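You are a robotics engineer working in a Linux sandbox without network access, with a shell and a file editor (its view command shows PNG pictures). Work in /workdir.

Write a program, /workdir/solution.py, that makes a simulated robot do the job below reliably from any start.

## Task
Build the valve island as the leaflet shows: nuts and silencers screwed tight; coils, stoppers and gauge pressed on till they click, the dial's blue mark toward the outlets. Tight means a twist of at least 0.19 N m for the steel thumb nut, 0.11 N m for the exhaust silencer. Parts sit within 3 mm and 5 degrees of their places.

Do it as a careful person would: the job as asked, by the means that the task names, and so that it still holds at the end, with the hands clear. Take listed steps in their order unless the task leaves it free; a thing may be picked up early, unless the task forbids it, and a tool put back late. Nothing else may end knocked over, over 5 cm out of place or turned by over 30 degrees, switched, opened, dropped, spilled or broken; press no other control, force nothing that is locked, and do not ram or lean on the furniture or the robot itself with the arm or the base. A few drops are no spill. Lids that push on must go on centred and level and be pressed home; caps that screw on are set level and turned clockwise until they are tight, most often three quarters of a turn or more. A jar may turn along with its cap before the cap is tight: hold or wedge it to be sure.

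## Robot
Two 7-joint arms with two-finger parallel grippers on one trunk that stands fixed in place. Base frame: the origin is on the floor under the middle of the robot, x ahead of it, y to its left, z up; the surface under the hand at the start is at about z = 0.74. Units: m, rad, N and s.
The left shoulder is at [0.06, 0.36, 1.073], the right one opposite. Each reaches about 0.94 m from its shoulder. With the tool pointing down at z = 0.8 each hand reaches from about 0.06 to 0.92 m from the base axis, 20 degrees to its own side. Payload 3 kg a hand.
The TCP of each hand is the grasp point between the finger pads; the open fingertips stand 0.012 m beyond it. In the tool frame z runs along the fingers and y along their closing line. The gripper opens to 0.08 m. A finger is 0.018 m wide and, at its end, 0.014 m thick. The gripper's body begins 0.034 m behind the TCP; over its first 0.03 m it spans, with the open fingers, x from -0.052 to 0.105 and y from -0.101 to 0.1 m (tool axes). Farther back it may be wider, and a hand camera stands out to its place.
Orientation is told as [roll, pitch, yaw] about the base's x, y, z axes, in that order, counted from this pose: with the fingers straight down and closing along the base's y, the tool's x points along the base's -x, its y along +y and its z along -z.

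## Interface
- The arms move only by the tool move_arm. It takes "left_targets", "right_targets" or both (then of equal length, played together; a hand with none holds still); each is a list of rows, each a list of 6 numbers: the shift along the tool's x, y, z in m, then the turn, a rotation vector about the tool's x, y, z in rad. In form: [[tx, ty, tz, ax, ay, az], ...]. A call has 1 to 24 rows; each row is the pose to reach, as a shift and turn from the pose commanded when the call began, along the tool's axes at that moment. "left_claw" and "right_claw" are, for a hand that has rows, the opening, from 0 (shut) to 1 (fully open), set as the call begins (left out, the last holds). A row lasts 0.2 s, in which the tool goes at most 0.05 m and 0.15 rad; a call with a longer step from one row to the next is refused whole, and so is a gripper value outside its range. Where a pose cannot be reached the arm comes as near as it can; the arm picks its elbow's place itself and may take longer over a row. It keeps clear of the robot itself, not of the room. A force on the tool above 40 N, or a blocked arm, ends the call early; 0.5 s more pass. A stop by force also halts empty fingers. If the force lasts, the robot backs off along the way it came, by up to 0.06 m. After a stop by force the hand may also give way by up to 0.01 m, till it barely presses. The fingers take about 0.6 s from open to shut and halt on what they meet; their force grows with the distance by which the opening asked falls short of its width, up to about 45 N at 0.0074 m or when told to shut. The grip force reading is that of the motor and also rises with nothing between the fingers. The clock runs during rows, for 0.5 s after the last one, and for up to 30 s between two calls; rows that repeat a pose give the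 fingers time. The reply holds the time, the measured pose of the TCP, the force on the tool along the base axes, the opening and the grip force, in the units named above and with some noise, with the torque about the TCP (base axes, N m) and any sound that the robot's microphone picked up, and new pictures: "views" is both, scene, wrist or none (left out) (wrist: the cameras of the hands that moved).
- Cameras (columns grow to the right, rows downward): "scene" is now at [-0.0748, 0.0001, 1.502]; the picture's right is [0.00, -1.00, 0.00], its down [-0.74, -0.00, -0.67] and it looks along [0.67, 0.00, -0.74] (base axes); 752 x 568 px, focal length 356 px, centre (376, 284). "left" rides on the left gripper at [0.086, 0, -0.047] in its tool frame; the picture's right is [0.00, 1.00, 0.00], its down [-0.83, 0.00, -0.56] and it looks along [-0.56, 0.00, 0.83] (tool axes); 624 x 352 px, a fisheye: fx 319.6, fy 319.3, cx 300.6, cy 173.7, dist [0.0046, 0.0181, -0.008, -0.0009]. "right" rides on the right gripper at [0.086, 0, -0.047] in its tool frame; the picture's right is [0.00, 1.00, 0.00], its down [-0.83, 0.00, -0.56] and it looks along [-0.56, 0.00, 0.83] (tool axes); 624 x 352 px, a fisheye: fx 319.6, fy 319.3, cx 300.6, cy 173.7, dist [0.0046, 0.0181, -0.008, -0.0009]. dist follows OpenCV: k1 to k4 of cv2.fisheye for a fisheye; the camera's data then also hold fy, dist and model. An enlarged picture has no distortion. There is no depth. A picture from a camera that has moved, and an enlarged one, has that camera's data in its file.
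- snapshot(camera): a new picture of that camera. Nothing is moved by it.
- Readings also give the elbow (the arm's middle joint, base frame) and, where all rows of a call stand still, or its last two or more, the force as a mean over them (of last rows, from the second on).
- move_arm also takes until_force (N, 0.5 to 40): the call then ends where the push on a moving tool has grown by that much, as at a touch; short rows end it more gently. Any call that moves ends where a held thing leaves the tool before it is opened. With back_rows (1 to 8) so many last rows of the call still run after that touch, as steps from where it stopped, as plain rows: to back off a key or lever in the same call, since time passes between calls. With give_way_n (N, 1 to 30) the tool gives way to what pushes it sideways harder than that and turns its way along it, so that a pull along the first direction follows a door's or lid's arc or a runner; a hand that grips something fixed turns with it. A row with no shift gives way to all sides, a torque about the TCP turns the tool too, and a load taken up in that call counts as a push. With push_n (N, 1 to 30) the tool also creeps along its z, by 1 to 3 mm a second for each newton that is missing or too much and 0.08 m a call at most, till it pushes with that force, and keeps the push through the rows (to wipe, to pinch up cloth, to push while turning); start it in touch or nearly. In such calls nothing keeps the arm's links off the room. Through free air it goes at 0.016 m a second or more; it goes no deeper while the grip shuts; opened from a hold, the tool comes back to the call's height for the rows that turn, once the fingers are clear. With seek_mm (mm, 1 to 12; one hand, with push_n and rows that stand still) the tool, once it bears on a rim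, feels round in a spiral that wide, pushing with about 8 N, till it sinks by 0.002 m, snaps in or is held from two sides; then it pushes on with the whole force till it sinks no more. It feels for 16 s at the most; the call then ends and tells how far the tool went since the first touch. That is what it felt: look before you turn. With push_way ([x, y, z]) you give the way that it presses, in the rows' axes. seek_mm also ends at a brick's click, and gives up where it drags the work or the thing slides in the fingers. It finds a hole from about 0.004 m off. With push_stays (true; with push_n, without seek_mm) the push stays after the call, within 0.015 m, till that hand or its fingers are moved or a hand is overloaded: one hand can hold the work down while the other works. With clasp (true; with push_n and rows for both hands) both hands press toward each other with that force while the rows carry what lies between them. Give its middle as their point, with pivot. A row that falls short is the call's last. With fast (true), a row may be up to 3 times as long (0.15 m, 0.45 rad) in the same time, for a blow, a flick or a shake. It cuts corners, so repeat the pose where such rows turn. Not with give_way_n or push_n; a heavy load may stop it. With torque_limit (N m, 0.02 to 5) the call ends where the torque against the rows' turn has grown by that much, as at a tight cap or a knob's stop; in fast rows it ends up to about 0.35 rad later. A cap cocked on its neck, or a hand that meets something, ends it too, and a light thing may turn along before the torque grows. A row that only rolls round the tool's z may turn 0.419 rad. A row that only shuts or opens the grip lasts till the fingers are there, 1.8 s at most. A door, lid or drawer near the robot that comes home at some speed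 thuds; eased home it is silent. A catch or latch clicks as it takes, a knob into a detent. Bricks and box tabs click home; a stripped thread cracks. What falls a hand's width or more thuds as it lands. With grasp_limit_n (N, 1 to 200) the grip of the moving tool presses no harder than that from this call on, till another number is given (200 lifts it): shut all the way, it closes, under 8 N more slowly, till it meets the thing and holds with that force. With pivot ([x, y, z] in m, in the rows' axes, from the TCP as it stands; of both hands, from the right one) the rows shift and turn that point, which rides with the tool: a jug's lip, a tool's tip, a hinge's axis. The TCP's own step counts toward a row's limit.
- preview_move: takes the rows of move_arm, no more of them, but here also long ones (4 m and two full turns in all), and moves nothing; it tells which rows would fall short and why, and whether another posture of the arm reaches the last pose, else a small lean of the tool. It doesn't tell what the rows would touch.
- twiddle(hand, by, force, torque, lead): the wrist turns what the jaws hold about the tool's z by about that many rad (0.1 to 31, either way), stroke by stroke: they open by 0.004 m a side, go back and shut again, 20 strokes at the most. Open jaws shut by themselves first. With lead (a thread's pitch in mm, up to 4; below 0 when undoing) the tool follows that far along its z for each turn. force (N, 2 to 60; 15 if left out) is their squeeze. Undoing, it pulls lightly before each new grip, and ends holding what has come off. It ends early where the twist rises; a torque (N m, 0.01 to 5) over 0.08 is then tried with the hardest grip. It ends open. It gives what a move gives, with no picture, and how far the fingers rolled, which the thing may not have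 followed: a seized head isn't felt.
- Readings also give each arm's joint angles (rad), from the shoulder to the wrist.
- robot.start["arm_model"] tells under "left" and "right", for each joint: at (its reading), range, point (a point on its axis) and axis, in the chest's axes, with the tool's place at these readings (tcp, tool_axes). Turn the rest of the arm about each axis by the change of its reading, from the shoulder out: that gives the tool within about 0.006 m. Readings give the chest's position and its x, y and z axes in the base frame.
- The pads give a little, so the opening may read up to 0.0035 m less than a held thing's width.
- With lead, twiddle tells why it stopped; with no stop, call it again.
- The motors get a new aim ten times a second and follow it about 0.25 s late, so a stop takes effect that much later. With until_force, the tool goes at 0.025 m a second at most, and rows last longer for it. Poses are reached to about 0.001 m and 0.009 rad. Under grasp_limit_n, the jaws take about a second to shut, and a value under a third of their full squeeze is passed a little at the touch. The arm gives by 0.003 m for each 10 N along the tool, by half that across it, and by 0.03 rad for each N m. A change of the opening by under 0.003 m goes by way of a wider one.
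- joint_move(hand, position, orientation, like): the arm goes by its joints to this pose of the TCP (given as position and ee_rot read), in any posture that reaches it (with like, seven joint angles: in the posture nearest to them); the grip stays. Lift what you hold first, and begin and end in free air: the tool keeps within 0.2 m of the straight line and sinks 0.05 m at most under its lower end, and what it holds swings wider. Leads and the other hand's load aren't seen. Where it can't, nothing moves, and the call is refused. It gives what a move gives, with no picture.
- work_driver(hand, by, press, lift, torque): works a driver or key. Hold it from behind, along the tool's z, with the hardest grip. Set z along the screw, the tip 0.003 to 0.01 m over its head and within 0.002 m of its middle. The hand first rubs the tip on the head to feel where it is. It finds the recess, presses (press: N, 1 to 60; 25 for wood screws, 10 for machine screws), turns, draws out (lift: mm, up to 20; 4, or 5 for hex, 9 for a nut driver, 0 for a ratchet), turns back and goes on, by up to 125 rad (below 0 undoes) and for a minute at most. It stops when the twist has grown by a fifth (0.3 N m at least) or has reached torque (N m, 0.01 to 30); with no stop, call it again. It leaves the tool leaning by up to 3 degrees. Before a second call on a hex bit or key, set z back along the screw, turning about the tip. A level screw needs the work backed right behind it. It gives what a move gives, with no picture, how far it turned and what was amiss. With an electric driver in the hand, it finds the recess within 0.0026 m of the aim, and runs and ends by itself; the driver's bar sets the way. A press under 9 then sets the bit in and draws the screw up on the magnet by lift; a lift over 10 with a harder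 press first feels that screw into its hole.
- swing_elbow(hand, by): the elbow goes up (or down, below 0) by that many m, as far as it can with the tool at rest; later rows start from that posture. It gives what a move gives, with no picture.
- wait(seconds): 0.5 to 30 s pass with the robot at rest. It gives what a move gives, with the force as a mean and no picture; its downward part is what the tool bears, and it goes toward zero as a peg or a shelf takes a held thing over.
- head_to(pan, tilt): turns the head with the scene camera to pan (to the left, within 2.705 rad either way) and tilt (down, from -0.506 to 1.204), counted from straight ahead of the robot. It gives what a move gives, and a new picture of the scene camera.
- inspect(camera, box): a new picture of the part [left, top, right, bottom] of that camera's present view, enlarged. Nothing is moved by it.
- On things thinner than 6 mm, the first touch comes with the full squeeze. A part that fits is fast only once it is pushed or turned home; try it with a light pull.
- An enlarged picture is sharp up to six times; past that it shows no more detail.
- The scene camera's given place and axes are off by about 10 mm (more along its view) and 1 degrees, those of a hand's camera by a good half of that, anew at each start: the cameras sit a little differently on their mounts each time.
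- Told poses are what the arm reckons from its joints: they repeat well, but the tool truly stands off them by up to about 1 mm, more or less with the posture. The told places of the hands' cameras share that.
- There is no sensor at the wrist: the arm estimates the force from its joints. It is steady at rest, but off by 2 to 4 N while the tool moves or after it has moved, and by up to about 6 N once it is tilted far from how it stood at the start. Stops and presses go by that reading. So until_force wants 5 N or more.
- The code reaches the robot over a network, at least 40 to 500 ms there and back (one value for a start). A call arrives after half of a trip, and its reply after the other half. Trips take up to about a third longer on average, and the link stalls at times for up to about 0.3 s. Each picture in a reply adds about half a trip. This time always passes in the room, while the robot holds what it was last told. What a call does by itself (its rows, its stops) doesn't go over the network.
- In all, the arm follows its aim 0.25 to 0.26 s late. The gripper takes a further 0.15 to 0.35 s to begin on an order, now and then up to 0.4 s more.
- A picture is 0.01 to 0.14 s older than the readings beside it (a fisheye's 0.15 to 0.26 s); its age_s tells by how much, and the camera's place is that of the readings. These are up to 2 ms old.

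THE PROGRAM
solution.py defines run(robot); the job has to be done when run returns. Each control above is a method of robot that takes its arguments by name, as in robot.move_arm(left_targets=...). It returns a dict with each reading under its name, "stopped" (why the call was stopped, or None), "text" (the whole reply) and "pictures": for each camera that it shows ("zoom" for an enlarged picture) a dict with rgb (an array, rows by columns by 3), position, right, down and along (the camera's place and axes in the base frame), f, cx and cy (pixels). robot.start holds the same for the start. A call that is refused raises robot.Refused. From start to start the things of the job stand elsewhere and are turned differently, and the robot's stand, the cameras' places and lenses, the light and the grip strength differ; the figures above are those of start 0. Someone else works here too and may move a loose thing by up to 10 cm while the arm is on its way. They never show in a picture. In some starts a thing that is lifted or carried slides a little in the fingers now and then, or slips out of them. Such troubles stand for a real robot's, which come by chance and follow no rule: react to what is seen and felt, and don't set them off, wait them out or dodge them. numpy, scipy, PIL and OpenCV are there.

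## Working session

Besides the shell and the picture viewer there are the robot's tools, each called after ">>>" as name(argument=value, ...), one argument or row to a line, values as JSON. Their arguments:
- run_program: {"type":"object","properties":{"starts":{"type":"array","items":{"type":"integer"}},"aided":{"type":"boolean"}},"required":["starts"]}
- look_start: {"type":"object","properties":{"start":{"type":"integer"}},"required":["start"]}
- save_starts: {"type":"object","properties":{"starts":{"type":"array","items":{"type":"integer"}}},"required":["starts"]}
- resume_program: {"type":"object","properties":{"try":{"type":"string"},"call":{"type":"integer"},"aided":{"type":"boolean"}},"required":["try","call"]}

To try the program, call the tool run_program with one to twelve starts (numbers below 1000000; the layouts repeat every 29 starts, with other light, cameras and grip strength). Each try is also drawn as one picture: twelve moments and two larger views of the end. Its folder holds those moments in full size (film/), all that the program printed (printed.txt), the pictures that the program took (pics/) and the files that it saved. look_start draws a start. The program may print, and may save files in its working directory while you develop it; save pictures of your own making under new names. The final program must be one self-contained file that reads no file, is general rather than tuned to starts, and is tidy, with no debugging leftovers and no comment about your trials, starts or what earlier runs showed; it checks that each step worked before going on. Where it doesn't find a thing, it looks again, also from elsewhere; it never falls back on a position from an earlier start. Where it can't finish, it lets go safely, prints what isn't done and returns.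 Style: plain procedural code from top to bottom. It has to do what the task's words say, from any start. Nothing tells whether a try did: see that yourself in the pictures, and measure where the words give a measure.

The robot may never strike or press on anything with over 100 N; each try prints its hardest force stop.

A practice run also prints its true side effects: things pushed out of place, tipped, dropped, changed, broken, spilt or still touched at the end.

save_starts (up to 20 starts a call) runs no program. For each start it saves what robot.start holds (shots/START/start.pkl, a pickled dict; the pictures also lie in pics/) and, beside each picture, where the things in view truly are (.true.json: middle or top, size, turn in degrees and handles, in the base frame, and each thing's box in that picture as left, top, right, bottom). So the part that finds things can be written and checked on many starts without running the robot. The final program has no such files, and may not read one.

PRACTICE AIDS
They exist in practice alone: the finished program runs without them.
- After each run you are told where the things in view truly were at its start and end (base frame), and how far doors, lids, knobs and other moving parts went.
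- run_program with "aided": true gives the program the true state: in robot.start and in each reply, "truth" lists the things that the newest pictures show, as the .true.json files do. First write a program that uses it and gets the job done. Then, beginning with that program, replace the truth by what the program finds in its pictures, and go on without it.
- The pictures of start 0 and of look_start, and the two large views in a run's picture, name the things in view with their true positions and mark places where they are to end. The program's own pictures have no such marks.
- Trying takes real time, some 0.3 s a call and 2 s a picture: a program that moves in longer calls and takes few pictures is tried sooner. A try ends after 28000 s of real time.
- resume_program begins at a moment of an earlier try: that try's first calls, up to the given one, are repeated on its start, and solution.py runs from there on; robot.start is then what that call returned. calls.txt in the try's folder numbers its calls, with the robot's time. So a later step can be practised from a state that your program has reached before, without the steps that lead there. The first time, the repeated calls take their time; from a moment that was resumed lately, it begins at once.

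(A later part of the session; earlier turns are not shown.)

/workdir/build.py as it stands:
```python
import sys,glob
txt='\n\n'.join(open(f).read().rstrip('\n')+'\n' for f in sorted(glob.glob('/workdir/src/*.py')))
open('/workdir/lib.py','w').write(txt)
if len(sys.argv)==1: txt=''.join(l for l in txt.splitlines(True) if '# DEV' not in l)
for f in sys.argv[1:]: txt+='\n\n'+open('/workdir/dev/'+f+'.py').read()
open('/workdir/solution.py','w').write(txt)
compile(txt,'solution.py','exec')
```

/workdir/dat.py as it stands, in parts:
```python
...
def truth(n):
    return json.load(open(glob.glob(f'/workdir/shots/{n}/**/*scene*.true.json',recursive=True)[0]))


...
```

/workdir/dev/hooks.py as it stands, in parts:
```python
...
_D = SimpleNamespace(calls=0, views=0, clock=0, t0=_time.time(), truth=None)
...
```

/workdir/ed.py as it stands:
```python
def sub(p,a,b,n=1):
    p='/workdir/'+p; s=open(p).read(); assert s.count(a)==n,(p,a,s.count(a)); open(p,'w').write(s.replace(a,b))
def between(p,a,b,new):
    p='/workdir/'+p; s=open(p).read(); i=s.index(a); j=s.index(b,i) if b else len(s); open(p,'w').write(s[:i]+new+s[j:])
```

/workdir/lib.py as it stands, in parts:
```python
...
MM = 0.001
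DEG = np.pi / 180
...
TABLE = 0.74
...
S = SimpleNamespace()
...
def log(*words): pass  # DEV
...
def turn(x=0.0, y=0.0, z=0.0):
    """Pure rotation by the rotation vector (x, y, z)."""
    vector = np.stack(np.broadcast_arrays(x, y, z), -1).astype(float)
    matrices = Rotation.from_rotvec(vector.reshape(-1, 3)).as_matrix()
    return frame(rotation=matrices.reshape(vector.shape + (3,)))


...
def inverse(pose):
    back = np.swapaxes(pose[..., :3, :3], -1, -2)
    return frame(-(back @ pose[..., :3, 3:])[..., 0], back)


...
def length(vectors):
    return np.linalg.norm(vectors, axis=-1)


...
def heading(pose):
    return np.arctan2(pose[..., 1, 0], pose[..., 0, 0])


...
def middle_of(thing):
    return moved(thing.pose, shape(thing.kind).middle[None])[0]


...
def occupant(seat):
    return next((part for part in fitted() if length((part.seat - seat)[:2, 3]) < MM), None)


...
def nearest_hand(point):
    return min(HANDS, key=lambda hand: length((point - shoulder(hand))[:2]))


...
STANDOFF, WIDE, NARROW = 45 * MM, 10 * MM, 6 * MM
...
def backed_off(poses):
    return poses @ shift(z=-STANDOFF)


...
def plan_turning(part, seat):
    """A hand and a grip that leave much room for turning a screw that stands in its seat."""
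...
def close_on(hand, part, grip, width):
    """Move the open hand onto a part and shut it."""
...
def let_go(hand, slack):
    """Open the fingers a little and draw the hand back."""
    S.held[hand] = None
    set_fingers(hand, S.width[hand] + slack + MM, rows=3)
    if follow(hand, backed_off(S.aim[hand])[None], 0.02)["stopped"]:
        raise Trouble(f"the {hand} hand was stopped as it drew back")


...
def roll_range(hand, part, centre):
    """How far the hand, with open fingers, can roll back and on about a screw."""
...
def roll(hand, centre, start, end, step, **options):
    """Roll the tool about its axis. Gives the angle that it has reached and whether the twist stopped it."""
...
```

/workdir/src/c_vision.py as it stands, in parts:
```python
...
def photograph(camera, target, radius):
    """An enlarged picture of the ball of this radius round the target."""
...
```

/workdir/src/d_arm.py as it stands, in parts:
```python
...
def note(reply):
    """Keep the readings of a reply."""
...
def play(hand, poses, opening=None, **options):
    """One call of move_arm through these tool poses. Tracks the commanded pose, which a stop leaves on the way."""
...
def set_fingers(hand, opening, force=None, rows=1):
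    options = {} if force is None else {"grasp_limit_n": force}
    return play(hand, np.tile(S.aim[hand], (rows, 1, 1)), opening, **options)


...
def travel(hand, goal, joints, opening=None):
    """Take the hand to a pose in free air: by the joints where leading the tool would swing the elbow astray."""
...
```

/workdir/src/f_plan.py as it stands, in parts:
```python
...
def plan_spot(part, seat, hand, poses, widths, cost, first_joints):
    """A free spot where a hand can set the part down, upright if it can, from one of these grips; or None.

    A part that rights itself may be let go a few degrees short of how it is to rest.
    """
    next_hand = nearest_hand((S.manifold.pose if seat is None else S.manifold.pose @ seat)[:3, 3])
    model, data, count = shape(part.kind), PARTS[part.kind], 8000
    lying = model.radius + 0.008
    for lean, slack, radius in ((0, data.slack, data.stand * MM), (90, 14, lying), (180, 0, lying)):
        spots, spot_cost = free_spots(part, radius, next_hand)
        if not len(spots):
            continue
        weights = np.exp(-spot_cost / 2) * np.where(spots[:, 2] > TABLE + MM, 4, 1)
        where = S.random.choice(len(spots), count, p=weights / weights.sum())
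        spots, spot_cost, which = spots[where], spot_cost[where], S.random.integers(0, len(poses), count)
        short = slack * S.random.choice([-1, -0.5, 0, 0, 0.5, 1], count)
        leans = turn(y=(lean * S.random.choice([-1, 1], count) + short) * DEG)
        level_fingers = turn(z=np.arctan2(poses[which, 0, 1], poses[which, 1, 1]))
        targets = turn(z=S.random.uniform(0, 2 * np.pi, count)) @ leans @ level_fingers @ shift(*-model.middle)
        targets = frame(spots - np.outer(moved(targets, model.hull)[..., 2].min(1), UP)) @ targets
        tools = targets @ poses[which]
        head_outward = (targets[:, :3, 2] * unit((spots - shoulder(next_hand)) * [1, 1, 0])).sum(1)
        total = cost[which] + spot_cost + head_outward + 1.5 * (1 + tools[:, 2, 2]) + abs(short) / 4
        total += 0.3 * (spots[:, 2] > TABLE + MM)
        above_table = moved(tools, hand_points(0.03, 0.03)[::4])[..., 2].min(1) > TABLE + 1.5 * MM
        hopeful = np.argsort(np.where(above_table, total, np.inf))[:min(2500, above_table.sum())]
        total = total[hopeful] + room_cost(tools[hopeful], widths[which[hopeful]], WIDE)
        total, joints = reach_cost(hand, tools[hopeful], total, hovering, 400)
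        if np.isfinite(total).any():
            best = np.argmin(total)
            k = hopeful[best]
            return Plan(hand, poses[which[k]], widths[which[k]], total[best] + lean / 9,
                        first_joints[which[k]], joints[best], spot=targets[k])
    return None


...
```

```bash
cd /workdir; cat > /tmp/e2.py <<'E'
from ed import *
p='src/f_plan.py'
sub(p,'''    for lean, slack, radius in ((0, data.slack, data.stand * MM), (90, 14, lying), (180, 0, lying)):
''','''    for rest, slack, radius in ((0, data.slack, data.stand * MM), (90, 28, lying), (180, 0, lying)):
''')
sub(p,'''        short = slack * S.random.choice([-1, -0.5, 0, 0, 0.5, 1], count)
        leans = turn(y=(lean * S.random.choice([-1, 1], count) + short) * DEG)
''','''        short = slack * S.random.choice([0, 0, 0.25, 0.5, 0.75, 1], count)
        leans = turn(y=(rest + short) * S.random.choice([-DEG, DEG], count))
''')
sub(p,'''+ abs(short) / 4
        total += 0.3 * (spots[:, 2] > TABLE + MM)
''','''+ short / 4
        total += (spots[:, 2] > TABLE + MM) * (-1.5 if rest else 0.3)
''')
sub(p,'total[best] + lean / 9,','total[best] + rest ** 2 / 900,')
E
PYTHONPATH=. python3 /tmp/e2.py; python3 build.py hooks; K="[(k,a) for k in ('nut','stopper','coil') for a in (90,180,180)]"; (python3 t34.py "[16,3,5]" "$K" 1 > /tmp/a.txt 2>&1 &  python3 t34.py "[8,19,7]" "$K" 2 > /tmp/b.txt 2>&1; wait); cat /tmp/a.txt /tmp/b.txt
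```

```text
16 nut [ 0.46 -0.07] L5[90>12 z0] R1 3s
16 nut [0.49 0.44] L18[180>111 z8] R4[90>0 z0] R1 6s
16 nut [0.4  0.29] R17[180>111 z8] L3[90>0 z0] R1 7s
16 stopper [0.48 0.23] R5[90>0 z8] R1 3s
16 stopper [0.56 0.  ] R15[180>111 z8] R5[90>0 z8] R1 5s
16 stopper [0.48 0.09] R15[180>111 z8] R5[90>0 z8] R1 6s
16 coil [0.56 0.  ] R7[90>90 z8] R4[90>0 z0] R1 7s
16 coil [ 0.68 -0.44] R12[180>104 z8] R5[90>7 z8] R1 5s
16 coil [ 0.47 -0.39] R13[180>97 z8] R5[90>7 z8] R1 5s
3 nut [0.76 0.02] L4[90>0 z8] R1 4s
3 nut [0.62 0.02] R16[180>111 z8] R3[90>0 z8] R1 6s
3 nut [ 0.44 -0.1 ] R14[180>104 z8] R3[90>3 z0] R1 7s
3 stopper [ 0.46 -0.23] R6[90>0 z25] L1 3s
3 stopper [0.7  0.13] L16[180>111 z8] L5[90>0 z8] L1 6s
3 stopper [ 0.4  -0.07] L16[180>111 z8] L5[90>0 z8] L1 6s
3 coil [0.42 0.26] L9[90>90 z8] L6[90>10 z8] L1 6s
3 coil [0.68 0.07] L12[180>104 z8] L5[90>4 z8] L1 6s
3 coil [ 0.46 -0.28] L13[180>104 z8] L5[90>0 z8] L1 7s
5 nut [0.48 0.51] L4[90>0 z8] L1 2s
5 nut [0.7  0.53] L16[180>111 z8] L3[90>3 z8] L1 5s
5 nut [0.44 0.3 ] L17[180>111 z8] L3[90>3 z8] L1 6s
5 stopper [ 0.42 -0.24] L5[90>0 z8] L1 3s
5 stopper [0.47 0.43] L16[180>111 z8] L4[90>0 z8] L1 5s
5 stopper [0.45 0.42] L16[180>111 z8] L4[90>0 z8] L1 5s
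5 coil [ 0.4  -0.24] R6[90>7 z0] R2 4s
5 coil [ 0.45 -0.2 ] L13[180>97 z8] L3[90>0 z8] L1 7s
5 coil [ 0.4  -0.24] L13[180>104 z8] L4[90>0 z8] L1 6s
8 nut [ 0.57 -0.19] R4[90>0 z8] R1 3s
8 nut [0.45 0.14] L17[180>111 z8] L5[90>0 z25] R1 6s
8 nut [ 0.44 -0.52] R18[180>111 z0] R4[90>0 z8] R1 5s
8 stopper [ 0.43 -0.05] R5[90>0 z8] R1 4s
8 stopper [ 0.43 -0.36] R16[180>111 z8] R4[90>0 z8] R1 5s
8 stopper [0.42 0.11] R16[180>111 z8] R5[90>0 z8] R1 5s
8 coil [ 0.44 -0.32] R5[90>10 z8] R1 2s
8 coil [ 0.56 -0.04] R12[180>97 z8] R5[90>14 z0] R1 7s
8 coil [ 0.5  -0.17] R11[180>97 z8] R5[90>4 z0] R1 7s
19 nut [ 0.52 -0.16] R3[90>0 z8] R1 3s
19 nut [0.48 0.03] R16[180>111 z8] R5[90>12 z0] R1 6s
19 nut [ 0.54 -0.  ] R17[180>111 z8] R3[90>0 z0] R1 7s
19 stopper [ 0.5 -0.1] R7[90>90 z8] R4[90>0 z8] R1 5s
19 stopper [0.46 0.34] R16[180>111 z8] R5[90>0 z8] R1 5s
19 stopper [ 0.48 -0.35] R16[180>111 z8] R4[90>0 z8] R1 5s
19 coil [ 0.44 -0.31] R5[90>10 z0] R1 3s
19 coil [ 0.5  -0.15] R12[180>104 z8] R4[90>0 z8] R1 7s
19 coil [ 0.45 -0.52] R11[180>97 z8] R5[90>10 z0] R1 5s
7 nut [0.44 0.19] R3[90>0 z8] R1 3s
7 nut [ 0.63 -0.1 ] R14[180>104 z8] R3[90>3 z8] R1 6s
7 nut [0.47 0.23] R17[180>111 z8] R4[90>0 z8] R1 7s
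7 stopper [ 0.42 -0.46] R5[90>0 z8] R1 3s
7 stopper [0.47 0.1 ] R16[180>111 z8] R4[90>0 z8] R1 7s
7 stopper [ 0.61 -0.54] R15[180>111 z8] R4[90>0 z8] R1 4s
7 coil [0.4  0.26] L5[90>7 z0] L2 4s
7 coil [ 0.47 -0.34] R12[180>104 z8] R5[90>4 z8] R2 5s
7 coil [ 0.45 -0.48] R11[180>97 z8] R5[90>4 z8] R2 5s
```

```bash
cd /workdir
cat > dev/exp2.py <<'E'
def _angle(kind, part):
    photograph(nearest_hand(middle_of(part)), middle_of(part), 0.05)
    name = {'nut': 'steel thumb nut', 'silencer': 'exhaust silencer'}[kind]
    T = _D.truth['things'] if isinstance(_D.truth, dict) else _D.truth
    t = min([t for t in T if t['name'] == name], key=lambda t: length(np.array(t['centre']) - middle_of(part)))
    return t['yaw']
_fit = fit
def fit(kind, seat, gap):
    _fit(kind, seat, gap)
    if S.step in (8, 9) and _os.getcwd().split('start')[-1] in ('8', '0', '1'):
        _exp(occupant(seat), seat)
def _exp(part, seat):
    robot = S.robot
    plan = plan_turning(part, seat); hand = plan.hand
    travel(hand, backed_off(part.pose @ plan.grip), plan.joints, plan.width + NARROW)
    log("EXP", part.kind, _angle(part.kind, part))
    close_on(hand, part, plan.grip, plan.width); centre, opening = S.aim[hand], S.width[hand] + 7 * MM; now = 0
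    first, last = roll_range(hand, part, centre); first = max(first, min(-.6, last - 1.3)); last = min(last, first + 1.3)
    tz = lambda: note(robot.wait(seconds=0.5))[hand + '_torque'][2]
    out = []
    for limit in (.08, .08, .12, .12, .16, .16, .2, .2):
        now, _ = roll(hand, centre, now, first, 0.41, opening=opening); start = now
        now, stop = roll(hand, centre, now, now + .4, .06, torque_limit=limit)
        out.append(f'{limit}:{now - start:.2f}{"S" * stop}')
    log("EXP null", *out); out = []
    for limit in (.1, .1, .2, .2, .3, .3, .4, .4, .5, .5):
        now, _ = roll(hand, centre, now, first + S.random.uniform(0, .3), 0.41, opening=opening)
        set_fingers(hand, 0, force=200); start = now
        now, stop = roll(hand, centre, now, now + .5, .06, torque_limit=limit)
        out.append(f'{limit}:{now - start:.2f}{"S" * stop}')
        if not stop and not any('yaw' in o for o in out): out.append(f'yaw{_angle(part.kind, part)}')
    log("EXP grip", *out, _angle(part.kind, part))
    for way, step, force in ((1, .06, 200), (1, .06, 200), (1, .3, 200), (1, .3, 200), (.03, .03, 200), (.03, .03, 200), (.1, .03, 200), (.1, .03, 200), (1, .3, 15), (1, .3, 15)):
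        now, _ = roll(hand, centre, now, first + S.random.uniform(0, .3), 0.41, opening=opening)
        set_fingers(hand, 0, force=force); a = tz(); start = now
        r = play(hand, centre @ turn(z=np.linspace(now, now + way, int(way / step) + 1)[1:])); now += way
        b, c, d = r[hand + '_torque'][2], tz(), tz(); lag = heading(inverse(S.tool[hand]) @ S.aim[hand]); g = r[hand + '_grasp_force']
        set_fingers(hand, opening, rows=3); e, f = tz(), tz()
        log("EXP", way, step, g, 'before', a, 'held', b, c, d, 'open', e, f, 'lag', round(lag, 4), round(heading(inverse(S.tool[hand]) @ S.aim[hand]), 4), _angle(part.kind, part))
    set_fingers(hand, 0, force=200)
    let_go(hand, NARROW)
E
python3 build.py hooks exp2; free -m | head -2
```

```text
               total        used        free      shared  buff/cache   available
Mem:            3984         291        3771          13          91        3693
```

>>> run_program(
  starts=[8,0,16,7,1,10],
  aided=true,
)

```text
start 8: the program ran to its end; ended at 1754 s after 926 calls; force stops 0; side effects: none; picture: runs/016_start8/film.png
truly, at the start (base frame, m): valve manifold middle [0.675, -0.121, 0.778], turned -89.0 degrees; solenoid valve middle [0.452, 0.088, 0.763], turned -32.0 degrees; solenoid valve middle [0.768, 0.151, 0.771], turned -29.0 degrees; solenoid valve middle [0.658, 0.351, 0.763], turned 91.0 degrees; solenoid valve middle [0.744, 0.072, 0.771], turned -27.0 degrees; clamp bar middle [0.531, 0.236, 0.752], turned -171.0 degrees; valve coil middle [0.795, -0.016, 0.752], turned 138.0 degrees; valve coil middle [0.522, 0.006, 0.752], turned -172.0 degrees; valve coil middle [0.684, 0.145, 0.76], turned -136.0 degrees; valve coil middle [0.73, 0.228, 0.76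], turned 97.0 degrees; steel thumb nut middle [0.725, -0.57, 0.752], turned -157.0 degrees; exhaust silencer middle [0.785, -0.272, 0.768], turned -79.0 degrees; blanking stopper middle [0.684, -0.472, 0.761], turned -113.0 degrees; steel thumb nut middle [0.531, -0.213, 0.752], turned 132.0 degrees; exhaust silencer middle [0.607, -0.355, 0.768], turned -162.0 degrees; blanking stopper middle [0.543, -0.379, 0.761], turned 27.0 degrees
truly, at the end (base frame, m): valve manifold middle [0.674, -0.12, 0.778], turned -91.0 degrees; solenoid valve middle [0.706, -0.061, 0.789], turned -91.0 degrees; solenoid valve middle [0.705, -0.14, 0.789], turned -90.0 degrees; solenoid valve middle [0.705, -0.1, 0.789], turned -90.0 degrees; solenoid valve middle [0.705, -0.18, 0.789], turned -91.0 degrees; clamp bar middle [0.692, -0.121, 0.8], turned -91.0 degrees; valve coil middle [0.719, -0.14, 0.809], turned -30.0 degrees; valve coil middle [0.72, -0.061, 0.809], turned 7.0 degrees; valve coil middle [0.719, -0.1, 0.809], turned -100.0 degrees; valve coil middle [0.719, -0.181, 0.809], turned -175.0 degrees; steel thumb nut middle [0.69, -0.222, 0.816], turned -161.0 degrees; exhaust silencer middle [0.638, -0.215, 0.777], turned 53.0 degrees; blanking stopper middle [0.639, -0.168, 0.769], turned -71.0 degrees; steel thumb nut middle [0.692, -0.018, 0.817], turned -142.0 degrees; exhaust silencer middle [0.64, -0.025, 0.777], turned 16.0 degrees; blanking stopper middle [0.64, -0.072, 0.769], turned 19.0 degrees
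Trouble: the nut is not where it was seen before.
The valve island is built.

start 0: the program ran to its end; ended at 1919 s after 919 calls; force stops 0; side effects: none; picture: runs/016_start0/film.png
truly, at the start (base frame, m): valve manifold middle [0.694, 0.027, 0.778], turned -91.0 degrees; solenoid valve middle [0.62, 0.306, 0.771], turned -1.0 degrees; solenoid valve middle [0.54, 0.329, 0.771], turned -11.0 degrees; solenoid valve middle [0.62, 0.362, 0.771], turned -85.0 degrees; solenoid valve middle [0.695, 0.24, 0.771], turned -173.0 degrees; clamp bar middle [0.477, 0.042, 0.744], turned 117.0 degrees; valve coil middle [0.754, 0.201, 0.752], turned 121.0 degrees; valve coil middle [0.743, 0.546, 0.752], turned 166.0 degrees; valve coil middle [0.699, 0.435, 0.76], turned -98.0 degrees; valve coil middle [0.627, 0.45, 0.76], turned 40.0 degrees; steel thumb nut middle [0.676, -0.134, 0.76], turned -58.0 degrees; exhaust silencer middle [0.801, 0.178, 0.76], turned 7.0 degrees; blanking stopper middle [0.658, -0.21, 0.761], turned 6.0 degrees; steel thumb nut middle [0.679, -0.311, 0.76], turned -171.0 degrees; exhaust silencer middle [0.705, -0.416, 0.76], turned 15.0 degrees; blanking stopper middle [0.591, -0.013, 0.753], turned 7.0 degrees
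truly, at the end (base frame, m): valve manifold middle [0.693, 0.024, 0.778], turned -91.0 degrees; solenoid valve middle [0.725, 0.003, 0.789], turned -91.0 degrees; solenoid valve middle [0.725, 0.043, 0.789], turned -92.0 degrees; solenoid valve middle [0.726, 0.083, 0.789], turned -91.0 degrees; solenoid valve middle [0.724, -0.037, 0.789], turned -91.0 degrees; clamp bar middle [0.711, 0.023, 0.8], turned 89.0 degrees; valve coil middle [0.738, -0.037, 0.809], turned 139.0 degrees; valve coil middle [0.739, 0.043, 0.809], turned 37.0 degrees; valve coil middle [0.74, 0.083, 0.809], turned -138.0 degrees; valve coil middle [0.739, 0.003, 0.809], turned -76.0 degrees; steel thumb nut middle [0.713, 0.126, 0.816], turned -68.0 degrees; exhaust silencer middle [0.661, 0.12, 0.777], turned -142.0 degrees; blanking stopper middle [0.658, -0.023, 0.769], turned 5.0 degrees; steel thumb nut middle [0.708, -0.078, 0.816], turned -132.0 degrees; exhaust silencer middle [0.656, -0.07, 0.777], turned 105.0 degrees; blanking stopper middle [0.66, 0.073, 0.769], turned 14.0 degrees
Trouble: the bar is not where it was seen before.
The valve island is built.

start 16: the program ran to its end; ended at 948 s after 371 calls; force stops 0; side effects: none; picture: runs/016_start16/film.png
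truly, at the start (base frame, m): valve manifold middle [0.677, 0.0, 0.778], turned -90.0 degrees; solenoid valve middle [0.728, 0.317, 0.771], turned 69.0 degrees; solenoid valve middle [0.533, 0.202, 0.771], turned 47.0 degrees; solenoid valve middle [0.563, 0.075, 0.763], turned -147.0 degrees; solenoid valve middle [0.734, 0.252, 0.771], turned 9.0 degrees; clamp bar middle [0.543, 0.343, 0.752], turned -144.0 degrees; valve coil middle [0.834, 0.467, 0.752], turned -133.0 degrees; valve coil middle [0.794, 0.137, 0.752], turned -165.0 degrees; valve coil middle [0.783, 0.075, 0.752], turned -51.0 degrees; valve coil middle [0.789, -0.035, 0.752], turned -89.0 degrees; steel thumb nut middle [0.869, -0.259, 0.752], turned 44.0 degrees; exhaust silencer middle [0.555, -0.001, 0.76], turned 138.0 degrees; blanking stopper middle [0.552, -0.117, 0.753], turned 58.0 degrees; steel thumb nut middle [0.561, -0.282, 0.76], turned -169.0 degrees; exhaust silencer middle [0.522, -0.175, 0.76], turned 113.0 degrees; blanking stopper middle [0.595, -0.376, 0.761], turned -84.0 degrees
truly, at the end (base frame, m): valve manifold middle [0.677, 0.0, 0.778], turned -90.0 degrees; solenoid valve middle [0.709, 0.061, 0.789], turned -89.0 degrees; solenoid valve middle [0.709, -0.059, 0.789], turned -90.0 degrees; solenoid valve middle [0.709, 0.021, 0.789], turned -90.0 degrees; solenoid valve middle [0.709, -0.019, 0.789], turned -90.0 degrees; clamp bar middle [0.695, 0.001, 0.8], turned -90.0 degrees; valve coil middle [0.834, 0.467, 0.752], turned -133.0 degrees; valve coil middle [0.794, 0.137, 0.752], turned -165.0 degrees; valve coil middle [0.424, 0.095, 0.752], turned 158.0 degrees; valve coil middle [0.504, -0.042, 0.752], turned 81.0 degrees; steel thumb nut middle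 [0.662, -0.316, 0.76], turned -115.0 degrees; exhaust silencer middle [0.555, -0.001, 0.76], turned 138.0 degrees; blanking stopper middle [0.552, -0.117, 0.753], turned 58.0 degrees; steel thumb nut middle [0.695, 0.102, 0.817], turned 14.0 degrees; exhaust silencer middle [0.522, -0.175, 0.76], turned 113.0 degrees; blanking stopper middle [0.595, -0.376, 0.761], turned -84.0 degrees
Trouble: the nut is not where it was seen before.
Trouble: the nut is not where it was seen before.
Trouble: the nut is not where it was seen before.
Trouble: the nut is not where it was seen before.
Trouble: the nut is not where it was seen before.
Trouble: the nut is not where it was seen before.
Trouble: the nut is not where it was seen before.
Trouble: the nut is not where it was seen before.
Not done: nut, nut, nut, silencer, silencer, coil, coil, coil, coil, stopper, stopper, gauge

start 7: the program ran to its end; ended at 820 s after 392 calls; force stops 0; side effects: vi silencer0 is still touched; picture: runs/016_start7/film.png
truly, at the start (base frame, m): valve manifold middle [0.47, -0.092, 0.778], turned -4.0 degrees; solenoid valve middle [0.625, 0.258, 0.771], turned -28.0 degrees; solenoid valve middle [0.829, 0.22, 0.768], turned 140.0 degrees; solenoid valve middle [0.728, 0.287, 0.771], turned -59.0 degrees; solenoid valve middle [0.688, -0.065, 0.763], turned -114.0 degrees; clamp bar middle [0.873, 0.368, 0.744], turned -6.0 degrees; valve coil middle [0.553, 0.237, 0.76], turned -9.0 degrees; valve coil middle [0.788, 0.027, 0.752], turned 29.0 degrees; valve coil middle [0.534, 0.09, 0.76], turned 129.0 degrees; valve coil middle [0.487, 0.034, 0.752], turned 61.0 degrees; steel thumb nut middle [0.787, -0.132, 0.752], turned -26.0 degrees; exhaust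 silencer middle [0.467, -0.262, 0.751], turned 12.0 degrees; blanking stopper middle [0.773, -0.204, 0.753], turned -7.0 degrees; steel thumb nut middle [0.593, -0.439, 0.76], turned 85.0 degrees; exhaust silencer middle [0.695, -0.232, 0.76], turned -48.0 degrees; blanking stopper middle [0.723, -0.188, 0.753], turned 100.0 degrees
truly, at the end (base frame, m): valve manifold middle [0.469, -0.091, 0.778], turned -4.0 degrees; solenoid valve middle [0.451, -0.058, 0.789], turned -5.0 degrees; solenoid valve middle [0.531, -0.064, 0.789], turned -4.0 degrees; solenoid valve middle [0.491, -0.061, 0.789], turned -4.0 degrees; solenoid valve middle [0.411, -0.055, 0.789], turned -5.0 degrees; clamp bar middle [0.47, -0.073, 0.8], turned -4.0 degrees; valve coil middle [0.553, 0.237, 0.76], turned -9.0 degrees; valve coil middle [0.788, 0.027, 0.752], turned 29.0 degrees; valve coil middle [0.534, 0.09, 0.76], turned 129.0 degrees; valve coil middle [0.487, 0.034, 0.752], turned 61.0 degrees; steel thumb nut middle [0.572, -0.081, 0.816], turned -55.0 degrees; exhaust silencer middle [0.469, -0.261, 1.111], turned 23.0 degrees; blanking stopper middle [0.773, -0.204, 0.753], turned -7.0 degrees; steel thumb nut middle [0.368, -0.066, 0.817], turned 139.0 degrees; exhaust silencer middle [0.371, -0.118, 0.781], turned 78.0 degrees; blanking stopper middle [0.723, -0.188, 0.753], turned 100.0 degrees
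Trouble: the nut is not where it was seen before.
Trouble: the hand has no room to turn the silencer.
Trouble: the hand has no room to turn the silencer.
Trouble: the silencer is not where it was seen before.
Trouble: the right arm finds no way to change its posture.
Trouble: the right arm finds no way to change its posture.
Trouble: the right arm finds no way to change its posture.
Trouble: the right arm finds no way to change its posture.
Trouble: the right arm finds no way to change its posture.
Trouble: the right hand did not arrive.
Trouble: the right hand did not arrive.
Trouble: the right hand did not arrive.
Trouble: the right hand did not arrive.
Trouble: the right hand did not arrive.
Trouble: the right hand did not arrive.
Trouble: the right hand did not arrive.
Trouble: the right hand did not arrive.
Not done: silencer, silencer, coil, coil, coil, coil, stopper, stopper, gauge

start 1: the program ran to its end; ended at 1943 s after 932 calls; force stops 0; side effects: none; picture: runs/016_start1/film.png
truly, at the start (base frame, m): valve manifold middle [0.677, 0.0, 0.778], turned -90.0 degrees; solenoid valve middle [0.699, 0.296, 0.771], turned 179.0 degrees; solenoid valve middle [0.943, 0.301, 0.763], turned 175.0 degrees; solenoid valve middle [0.788, 0.254, 0.771], turned -106.0 degrees; solenoid valve middle [0.736, 0.481, 0.763], turned -162.0 degrees; clamp bar middle [0.525, 0.231, 0.752], turned 107.0 degrees; valve coil middle [0.78, 0.106, 0.752], turned -68.0 degrees; valve coil middle [0.612, 0.213, 0.76], turned 153.0 degrees; valve coil middle [0.669, 0.455, 0.752], turned 142.0 degrees; valve coil middle [0.55, 0.051, 0.752], turned -41.0 degrees; steel thumb nut middle [0.689, -0.255, 0.76], turned 27.0 degrees; exhaust silencer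 middle [0.495, -0.22, 0.76], turned -168.0 degrees; blanking stopper middle [0.584, -0.033, 0.753], turned 16.0 degrees; steel thumb nut middle [0.49, 0.047, 0.752], turned 64.0 degrees; exhaust silencer middle [0.532, -0.114, 0.76], turned -6.0 degrees; blanking stopper middle [0.818, -0.217, 0.753], turned 114.0 degrees
truly, at the end (base frame, m): valve manifold middle [0.675, 0.0, 0.778], turned -90.0 degrees; solenoid valve middle [0.707, 0.02, 0.789], turned -90.0 degrees; solenoid valve middle [0.707, -0.06, 0.789], turned -90.0 degrees; solenoid valve middle [0.707, 0.06, 0.789], turned -90.0 degrees; solenoid valve middle [0.707, -0.02, 0.789], turned -90.0 degrees; clamp bar middle [0.693, 0.0, 0.8], turned 90.0 degrees; valve coil middle [0.721, -0.02, 0.809], turned -8.0 degrees; valve coil middle [0.721, -0.06, 0.809], turned -93.0 degrees; valve coil middle [0.721, 0.06, 0.809], turned -155.0 degrees; valve coil middle [0.721, 0.02, 0.809], turned -145.0 degrees; steel thumb nut middle [0.692, -0.102, 0.816], turned -17.0 degrees; exhaust silencer middle [0.64, -0.095, 0.777], turned -83.0 degrees; blanking stopper middle [0.641, 0.048, 0.769], turned 29.0 degrees; steel thumb nut middle [0.693, 0.102, 0.817], turned 12.0 degrees; exhaust silencer middle [0.641, 0.095, 0.777], turned 161.0 degrees; blanking stopper middle [0.64, -0.048, 0.769], turned 116.0 degrees
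Trouble: the valve has left the fingers.
Trouble: no hand finds room to take a coil.
The valve island is built.

start 10: the program ran to its end; ended at 1636 s after 670 calls; force stops 0; side effects: none; picture: runs/016_start10/film.png
truly, at the start (base frame, m): valve manifold middle [0.747, -0.071, 0.778], turned -90.0 degrees; solenoid valve middle [0.921, 0.204, 0.763], turned -102.0 degrees; solenoid valve middle [0.83, 0.272, 0.771], turned 102.0 degrees; solenoid valve middle [0.519, 0.158, 0.763], turned -35.0 degrees; solenoid valve middle [0.73, 0.085, 0.752], turned -74.0 degrees; clamp bar middle [0.642, 0.235, 0.752], turned -90.0 degrees; valve coil middle [0.79, 0.37, 0.756], turned 122.0 degrees; valve coil middle [0.6, 0.331, 0.76], turned -138.0 degrees; valve coil middle [0.667, 0.398, 0.752], turned 8.0 degrees; valve coil middle [0.854, 0.062, 0.752], turned 143.0 degrees; steel thumb nut middle [0.8, -0.514, 0.752], turned 160.0 degrees; exhaust silencer middle [0.667, -0.404, 0.768], turned 18.0 degrees; blanking stopper middle [0.541, -0.17, 0.753], turned 169.0 degrees; steel thumb nut middle [0.826, -0.245, 0.76], turned -112.0 degrees; exhaust silencer middle [0.825, -0.296, 0.768], turned -117.0 degrees; blanking stopper middle [0.684, -0.222, 0.761], turned -23.0 degrees
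truly, at the end (base frame, m): valve manifold middle [0.746, -0.069, 0.778], turned -91.0 degrees; solenoid valve middle [0.777, -0.09, 0.789], turned -90.0 degrees; solenoid valve middle [0.777, -0.049, 0.789], turned -90.0 degrees; solenoid valve middle [0.778, -0.01, 0.789], turned -91.0 degrees; solenoid valve middle [0.777, -0.129, 0.789], turned -91.0 degrees; clamp bar middle [0.763, -0.07, 0.8], turned -91.0 degrees; valve coil middle [0.791, -0.09, 0.809], turned -29.0 degrees; valve coil middle [0.792, -0.01, 0.809], turned 16.0 degrees; valve coil middle [0.791, -0.129, 0.809], turned 63.0 degrees; valve coil middle [0.791, -0.049, 0.809], turned -81.0 degrees; steel thumb nut middle [0.764, 0.032, 0.817], turned -86.0 degrees; exhaust silencer middle [0.71, -0.164, 0.777], turned 114.0 degrees; blanking stopper middle [0.712, -0.021, 0.769], turned -76.0 degrees; steel thumb nut middle [0.762, -0.171, 0.816], turned -125.0 degrees; exhaust silencer middle [0.712, 0.026, 0.777], turned -38.0 degrees; blanking stopper middle [0.711, -0.117, 0.769], turned -69.0 degrees
The valve island is built.
```

```bash
cd /workdir; for r in 8 0 1; do echo "-- $r"; grep -h "EXP\|stroke" runs/016_start$r/log.txt | sed 's/^\[[^]]*\] //' | cut -c1-150; done
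```

```text
-- 8
stroke 0.3 0.38 True 25.1
stroke 0.25 0.41 True 25.1
stroke 0.3 1.1 False 25.1
stroke 0.25 1.03 True 24.8
stroke 0.2 1.1 False 24.8
stroke 0.2 0.31 True 25.1
stroke 0.3 0.63 True 25.1
stroke 0.25 0.37 True 25.1
EXP nut -161.0
EXP null 0.08:0.40 0.08:0.40 0.12:0.40 0.12:0.40 0.16:0.40 0.16:0.40 0.2:0.40 0.2:0.40
EXP grip 0.1:0.01S 0.1:0.12S 0.2:0.06S 0.2:0.50 yaw-161.0 0.3:0.25S 0.3:0.50 0.4:0.50 0.4:0.50 0.5:0.50 0.5:0.50 -161.0
EXP 1 0.06 27.2 before 0.03 held 0.18 -0.06 0.12 open -0.06 -0.06 lag -0.0013 -0.0023 -161.0
EXP 1 0.06 27.1 before 0.12 held 0.05 0.01 -0.19 open -0.2 -0.17 lag 0.0002 -0.0018 -161.0
EXP 1 0.3 26.8 before 0.0 held 0.18 0.02 0.03 open 0.0 -0.04 lag -0.0011 -0.0011 -161.0
EXP 1 0.3 27.2 before -0.18 held 0.0 0.06 -0.21 open -0.1 -0.11 lag 0.0023 0.0023 -162.0
EXP 0.03 0.03 27.0 before 0.09 held 0.19 0.14 0.06 open -0.08 -0.07 lag 0.0017 0.0017 -162.0
EXP 0.03 0.03 26.9 before -0.23 held 0.15 0.1 -0.06 open -0.02 -0.01 lag 0.0007 0.0007 -162.0
EXP 0.1 0.03 27.4 before -0.22 held 0.17 -0.16 -0.28 open -0.21 -0.22 lag -0.007 -0.007 -162.0
EXP 0.1 0.03 26.6 before -0.2 held 0.11 0.01 -0.11 open -0.13 -0.15 lag -0.0155 -0.0155 -161.0
EXP 1 0.3 14.5 before -0.05 held -0.07 -0.15 -0.09 open -0.08 -0.06 lag -0.0059 -0.0059 -162.0
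EXP 1 0.3 14.2 before -0.15 held 0.03 -0.03 -0.12 open -0.07 -0.09 lag -0.0066 -0.0066 -162.0
stroke 0.2 0.14 True 20.0
stroke 0.2 0.02 True 20.5
EXP silencer 18.0
EXP null 0.08:0.40 0.08:0.40 0.12:0.40 0.12:0.40 0.16:0.40 0.16:0.40 0.2:0.40 0.2:0.40
EXP grip 0.1:0.05S 0.1:0.09S 0.2:0.46S 0.2:0.47S 0.3:0.50 yaw16.0 0.3:0.50 0.4:0.50 0.4:0.50 0.5:0.50 0.5:0.50 16.0
EXP 1 0.06 27.6 before -0.12 held 0.02 -0.03 0.01 open -0.13 -0.13 lag 0.006 0.006 16.0
EXP 1 0.06 26.7 before -0.13 held -0.03 -0.08 -0.07 open -0.17 -0.19 lag 0.0019 0.0019 16.0
EXP 1 0.3 27.1 before -0.2 held -0.12 -0.16 -0.18 open -0.13 -0.11 lag -0.0061 0.0019 16.0
EXP 1 0.3 27.1 before -0.04 held 0.09 0.02 0.03 open -0.15 -0.17 lag 0.0048 0.0048 16.0
EXP 0.03 0.03 26.3 before -0.07 held 0.17 0.1 0.04 open -0.09 -0.07 lag 0.0088 0.0008 16.0
EXP 0.03 0.03 26.3 before -0.22 held 0.11 0.04 -0.01 open -0.22 -0.23 lag 0.0109 0.0019 16.0
EXP 0.1 0.03 27.1 before -0.15 held -0.02 -0.03 -0.07 open -0.13 -0.13 lag 0.005 -0.0 16.0
EXP 0.1 0.03 26.6 before -0.06 held 0.12 0.05 0.02 open -0.07 -0.11 lag 0.0065 -0.0025 16.0
EXP 1 0.3 15.3 before -0.07 held -0.09 -0.12 -0.16 open -0.17 -0.17 lag -0.0077 0.0023 16.0
EXP 1 0.3 14.7 before -0.08 held -0.02 0.06 -0.01 open -0.24 -0.22 lag -0.0007 -0.0007 16.0
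stroke 0.2 0.16 True 20.0
stroke 0.2 0.18 True 20.0
-- 0
stroke 0.3 0.2 True 24.6
stroke 0.25 0.19 True 24.8
stroke 0.3 1.09 True 25.1
stroke 0.25 0.03 True 24.8
stroke 0.3 0.29 True 24.6
stroke 0.25 0.01 True 25.1
EXP nut -133.0
EXP null 0.08:0.40 0.08:0.40 0.12:0.40 0.12:0.40 0.16:0.40 0.16:0.40 0.2:0.40 0.2:0.40
EXP grip 0.1:0.18S 0.1:0.00S 0.2:0.03S 0.2:0.01S 0.3:0.19S 0.3:0.02S 0.4:0.44S 0.4:0.50 yaw-132.0 0.5:0.50 0.5:0.43S -133.0
EXP 1 0.06 44.9 before 0.03 held 0.09 0.09 0.12 open -0.09 -0.08 lag 0.0051 0.0051 -133.0
EXP 1 0.06 45.0 before -0.11 held 0.18 -0.17 -0.02 open -0.23 -0.24 lag -0.0012 -0.0032 -133.0
EXP 1 0.3 44.6 before -0.07 held 0.28 -0.16 -0.32 open -0.19 -0.21 lag -0.0049 -0.0069 -133.0
EXP 1 0.3 44.4 before 0.23 held -0.03 -0.05 -0.07 open 0.01 0.02 lag 0.0025 0.0025 -133.0
EXP 0.03 0.03 45.1 before 0.14 held 0.16 -0.09 -0.31 open -0.07 -0.08 lag 0.0015 0.0015 -133.0
EXP 0.03 0.03 44.7 before -0.18 held 0.13 0.09 -0.1 open 0.02 0.04 lag 0.0014 0.0014 -133.0
EXP 0.1 0.03 44.8 before -0.01 held 0.12 0.1 -0.17 open -0.06 -0.06 lag 0.0029 0.0029 -133.0
EXP 0.1 0.03 44.9 before -0.13 held 0.01 -0.15 -0.33 open -0.11 -0.17 lag -0.0003 -0.0003 -133.0
EXP 1 0.3 11.7 before 0.02 held 0.21 -0.03 0.02 open -0.06 -0.06 lag -0.0019 -0.0019 -133.0
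EXP 1 0.3 11.6 before -0.04 held -0.09 0.01 -0.04 open -0.06 -0.04 lag -0.0004 -0.0004 -133.0
stroke 0.2 0.01 True 19.7
stroke 0.2 0.03 True 19.7
EXP silencer -140.0
EXP null 0.08:0.24S 0.08:0.40 0.12:0.40 0.12:0.40 0.16:0.40 0.16:0.40 0.2:0.40 0.2:0.40
EXP grip 0.1:0.01S 0.1:0.01S 0.2:0.03S 0.2:0.06S 0.3:0.04S 0.3:0.05S 0.4:0.07S 0.4:0.06S 0.5:0.22S 0.5:0.24S -141.0
EXP 1 0.06 45.0 before 0.0 held 0.5 0.36 0.3 open 0.07 0.06 lag 0.0157 0.0077 -142.0
EXP 1 0.06 44.6 before 0.03 held 0.58 0.39 0.33 open 0.17 0.16 lag 0.0173 0.0083 -142.0
EXP 1 0.3 44.9 before 0.02 held 0.47 0.32 0.25 open 0.01 -0.01 lag 0.018 0.008 -142.0
EXP 1 0.3 45.1 before 0.06 held 0.5 0.36 0.3 open 0.07 0.08 lag 0.0101 0.0101 -142.0
EXP 0.03 0.03 45.1 before 0.04 held 0.34 0.21 0.16 open 0.04 0.05 lag 0.0147 0.0057 -142.0
EXP 0.03 0.03 45.3 before 0.03 held 0.38 0.26 0.2 open 0.07 0.06 lag 0.0126 0.0126 -142.0
EXP 0.1 0.03 44.9 before 0.06 held 0.28 0.09 0.05 open -0.01 -0.02 lag 0.0079 0.0079 -142.0
EXP 0.1 0.03 44.5 before -0.03 held 0.16 0.06 -0.01 open 0.0 0.0 lag 0.0091 0.0091 -142.0
EXP 1 0.3 11.7 before 0.14 held 0.02 0.05 0.04 open 0.05 0.06 lag 0.0112 0.0112 -142.0
EXP 1 0.3 12.8 before 0.09 held 0.1 0.05 0.05 open 0.04 0.05 lag 0.0085 0.0085 -142.0
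stroke 0.2 0.01 True 19.7
stroke 0.2 0.15 True 19.7
-- 1
stroke 0.3 0.31 True 25.0
stroke 0.25 0.44 True 25.0
stroke 0.3 0.17 True 25.0
stroke 0.25 0.1 True 25.4
stroke 0.3 1.1 False 25.4
stroke 0.25 -0.0 True 25.4
stroke 0.2 0.52 True 25.4
EXP nut -17.0
EXP null 0.08:0.40 0.08:0.40 0.12:0.40 0.12:0.40 0.16:0.40 0.16:0.40 0.2:0.40 0.2:0.40
EXP grip 0.1:0.50 yaw-17.0 0.1:0.02S 0.2:0.35S 0.2:0.23S 0.3:0.10S 0.3:0.50 0.4:0.50 0.4:0.50 0.5:0.50 0.5:0.50 -17.0
EXP 1 0.06 21.0 before 0.12 held 0.04 -0.17 -0.06 open -0.07 -0.08 lag -0.0009 -0.0009 -17.0
EXP 1 0.06 20.6 before -0.1 held 0.24 0.19 0.22 open -0.03 -0.01 lag 0.0061 0.0061 -17.0
EXP 1 0.3 20.7 before 0.02 held -0.02 -0.07 -0.03 open -0.14 -0.17 lag -0.004 -0.006 -17.0
EXP 1 0.3 21.6 before -0.08 held 0.07 -0.14 -0.04 open -0.07 -0.06 lag -0.0059 -0.0089 -17.0
EXP 0.03 0.03 21.0 before -0.01 held 0.23 0.0 0.07 open -0.07 -0.11 lag 0.0052 0.0052 -17.0
EXP 0.03 0.03 20.9 before 0.03 held 0.04 0.14 -0.04 open -0.15 -0.15 lag 0.0102 0.0012 -17.0
EXP 0.1 0.03 20.3 before -0.16 held 0.06 -0.26 -0.03 open -0.14 -0.16 lag 0.0048 0.0048 -17.0
EXP 0.1 0.03 20.8 before -0.01 held 0.11 0.13 0.16 open -0.16 -0.14 lag 0.0103 0.0043 -17.0
EXP 1 0.3 11.8 before -0.01 held -0.02 -0.04 -0.12 open -0.08 -0.07 lag -0.003 -0.005 -17.0
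EXP 1 0.3 12.0 before -0.17 held -0.03 -0.04 -0.05 open -0.11 -0.12 lag -0.002 -0.004 -17.0
stroke 0.2 0.0 True 20.3
stroke 0.2 0.03 True 19.9
EXP silencer 161.0
EXP null 0.08:0.40 0.08:0.40 0.12:0.40 0.12:0.40 0.16:0.40 0.16:0.40 0.2:0.40 0.2:0.40
EXP grip 0.1:-0.00S 0.1:0.01S 0.2:0.05S 0.2:0.18S 0.3:0.38S 0.3:0.27S 0.4:0.50 yaw161.0 0.4:0.50 0.5:0.50 0.5:0.50 161.0
EXP 1 0.06 21.0 before 0.05 held 0.41 0.38 0.31 open 0.14 0.16 lag 0.0147 0.0057 161.0
EXP 1 0.06 21.2 before 0.05 held -0.11 -0.15 -0.17 open -0.25 -0.26 lag 0.0064 0.0064 161.0
EXP 1 0.3 20.3 before -0.11 held -0.11 -0.02 -0.05 open -0.11 -0.1 lag 0.009 0.009 161.0
EXP 1 0.3 20.9 before -0.19 held 0.22 0.16 0.13 open 0.0 0.03 lag 0.0092 0.0092 161.0
EXP 0.03 0.03 21.0 before -0.07 held 0.31 0.23 0.21 open -0.07 -0.07 lag 0.0104 0.0104 161.0
EXP 0.03 0.03 21.2 before -0.13 held 0.03 -0.06 -0.1 open -0.28 -0.31 lag 0.0087 0.0067 161.0
EXP 0.1 0.03 21.0 before 0.09 held 0.28 0.23 0.19 open -0.01 0.04 lag 0.0122 0.0012 161.0
EXP 0.1 0.03 20.7 before 0.02 held -0.02 -0.08 -0.12 open -0.22 -0.22 lag 0.0069 0.0069 161.0
EXP 1 0.3 13.1 before -0.25 held -0.12 -0.14 -0.15 open -0.17 -0.18 lag 0.0048 0.0048 161.0
EXP 1 0.3 12.4 before -0.23 held -0.07 -0.05 -0.04 open -0.17 -0.17 lag 0.0054 0.0054 161.0
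stroke 0.2 0.13 True 20.3
stroke 0.2 0.29 True 19.9
```

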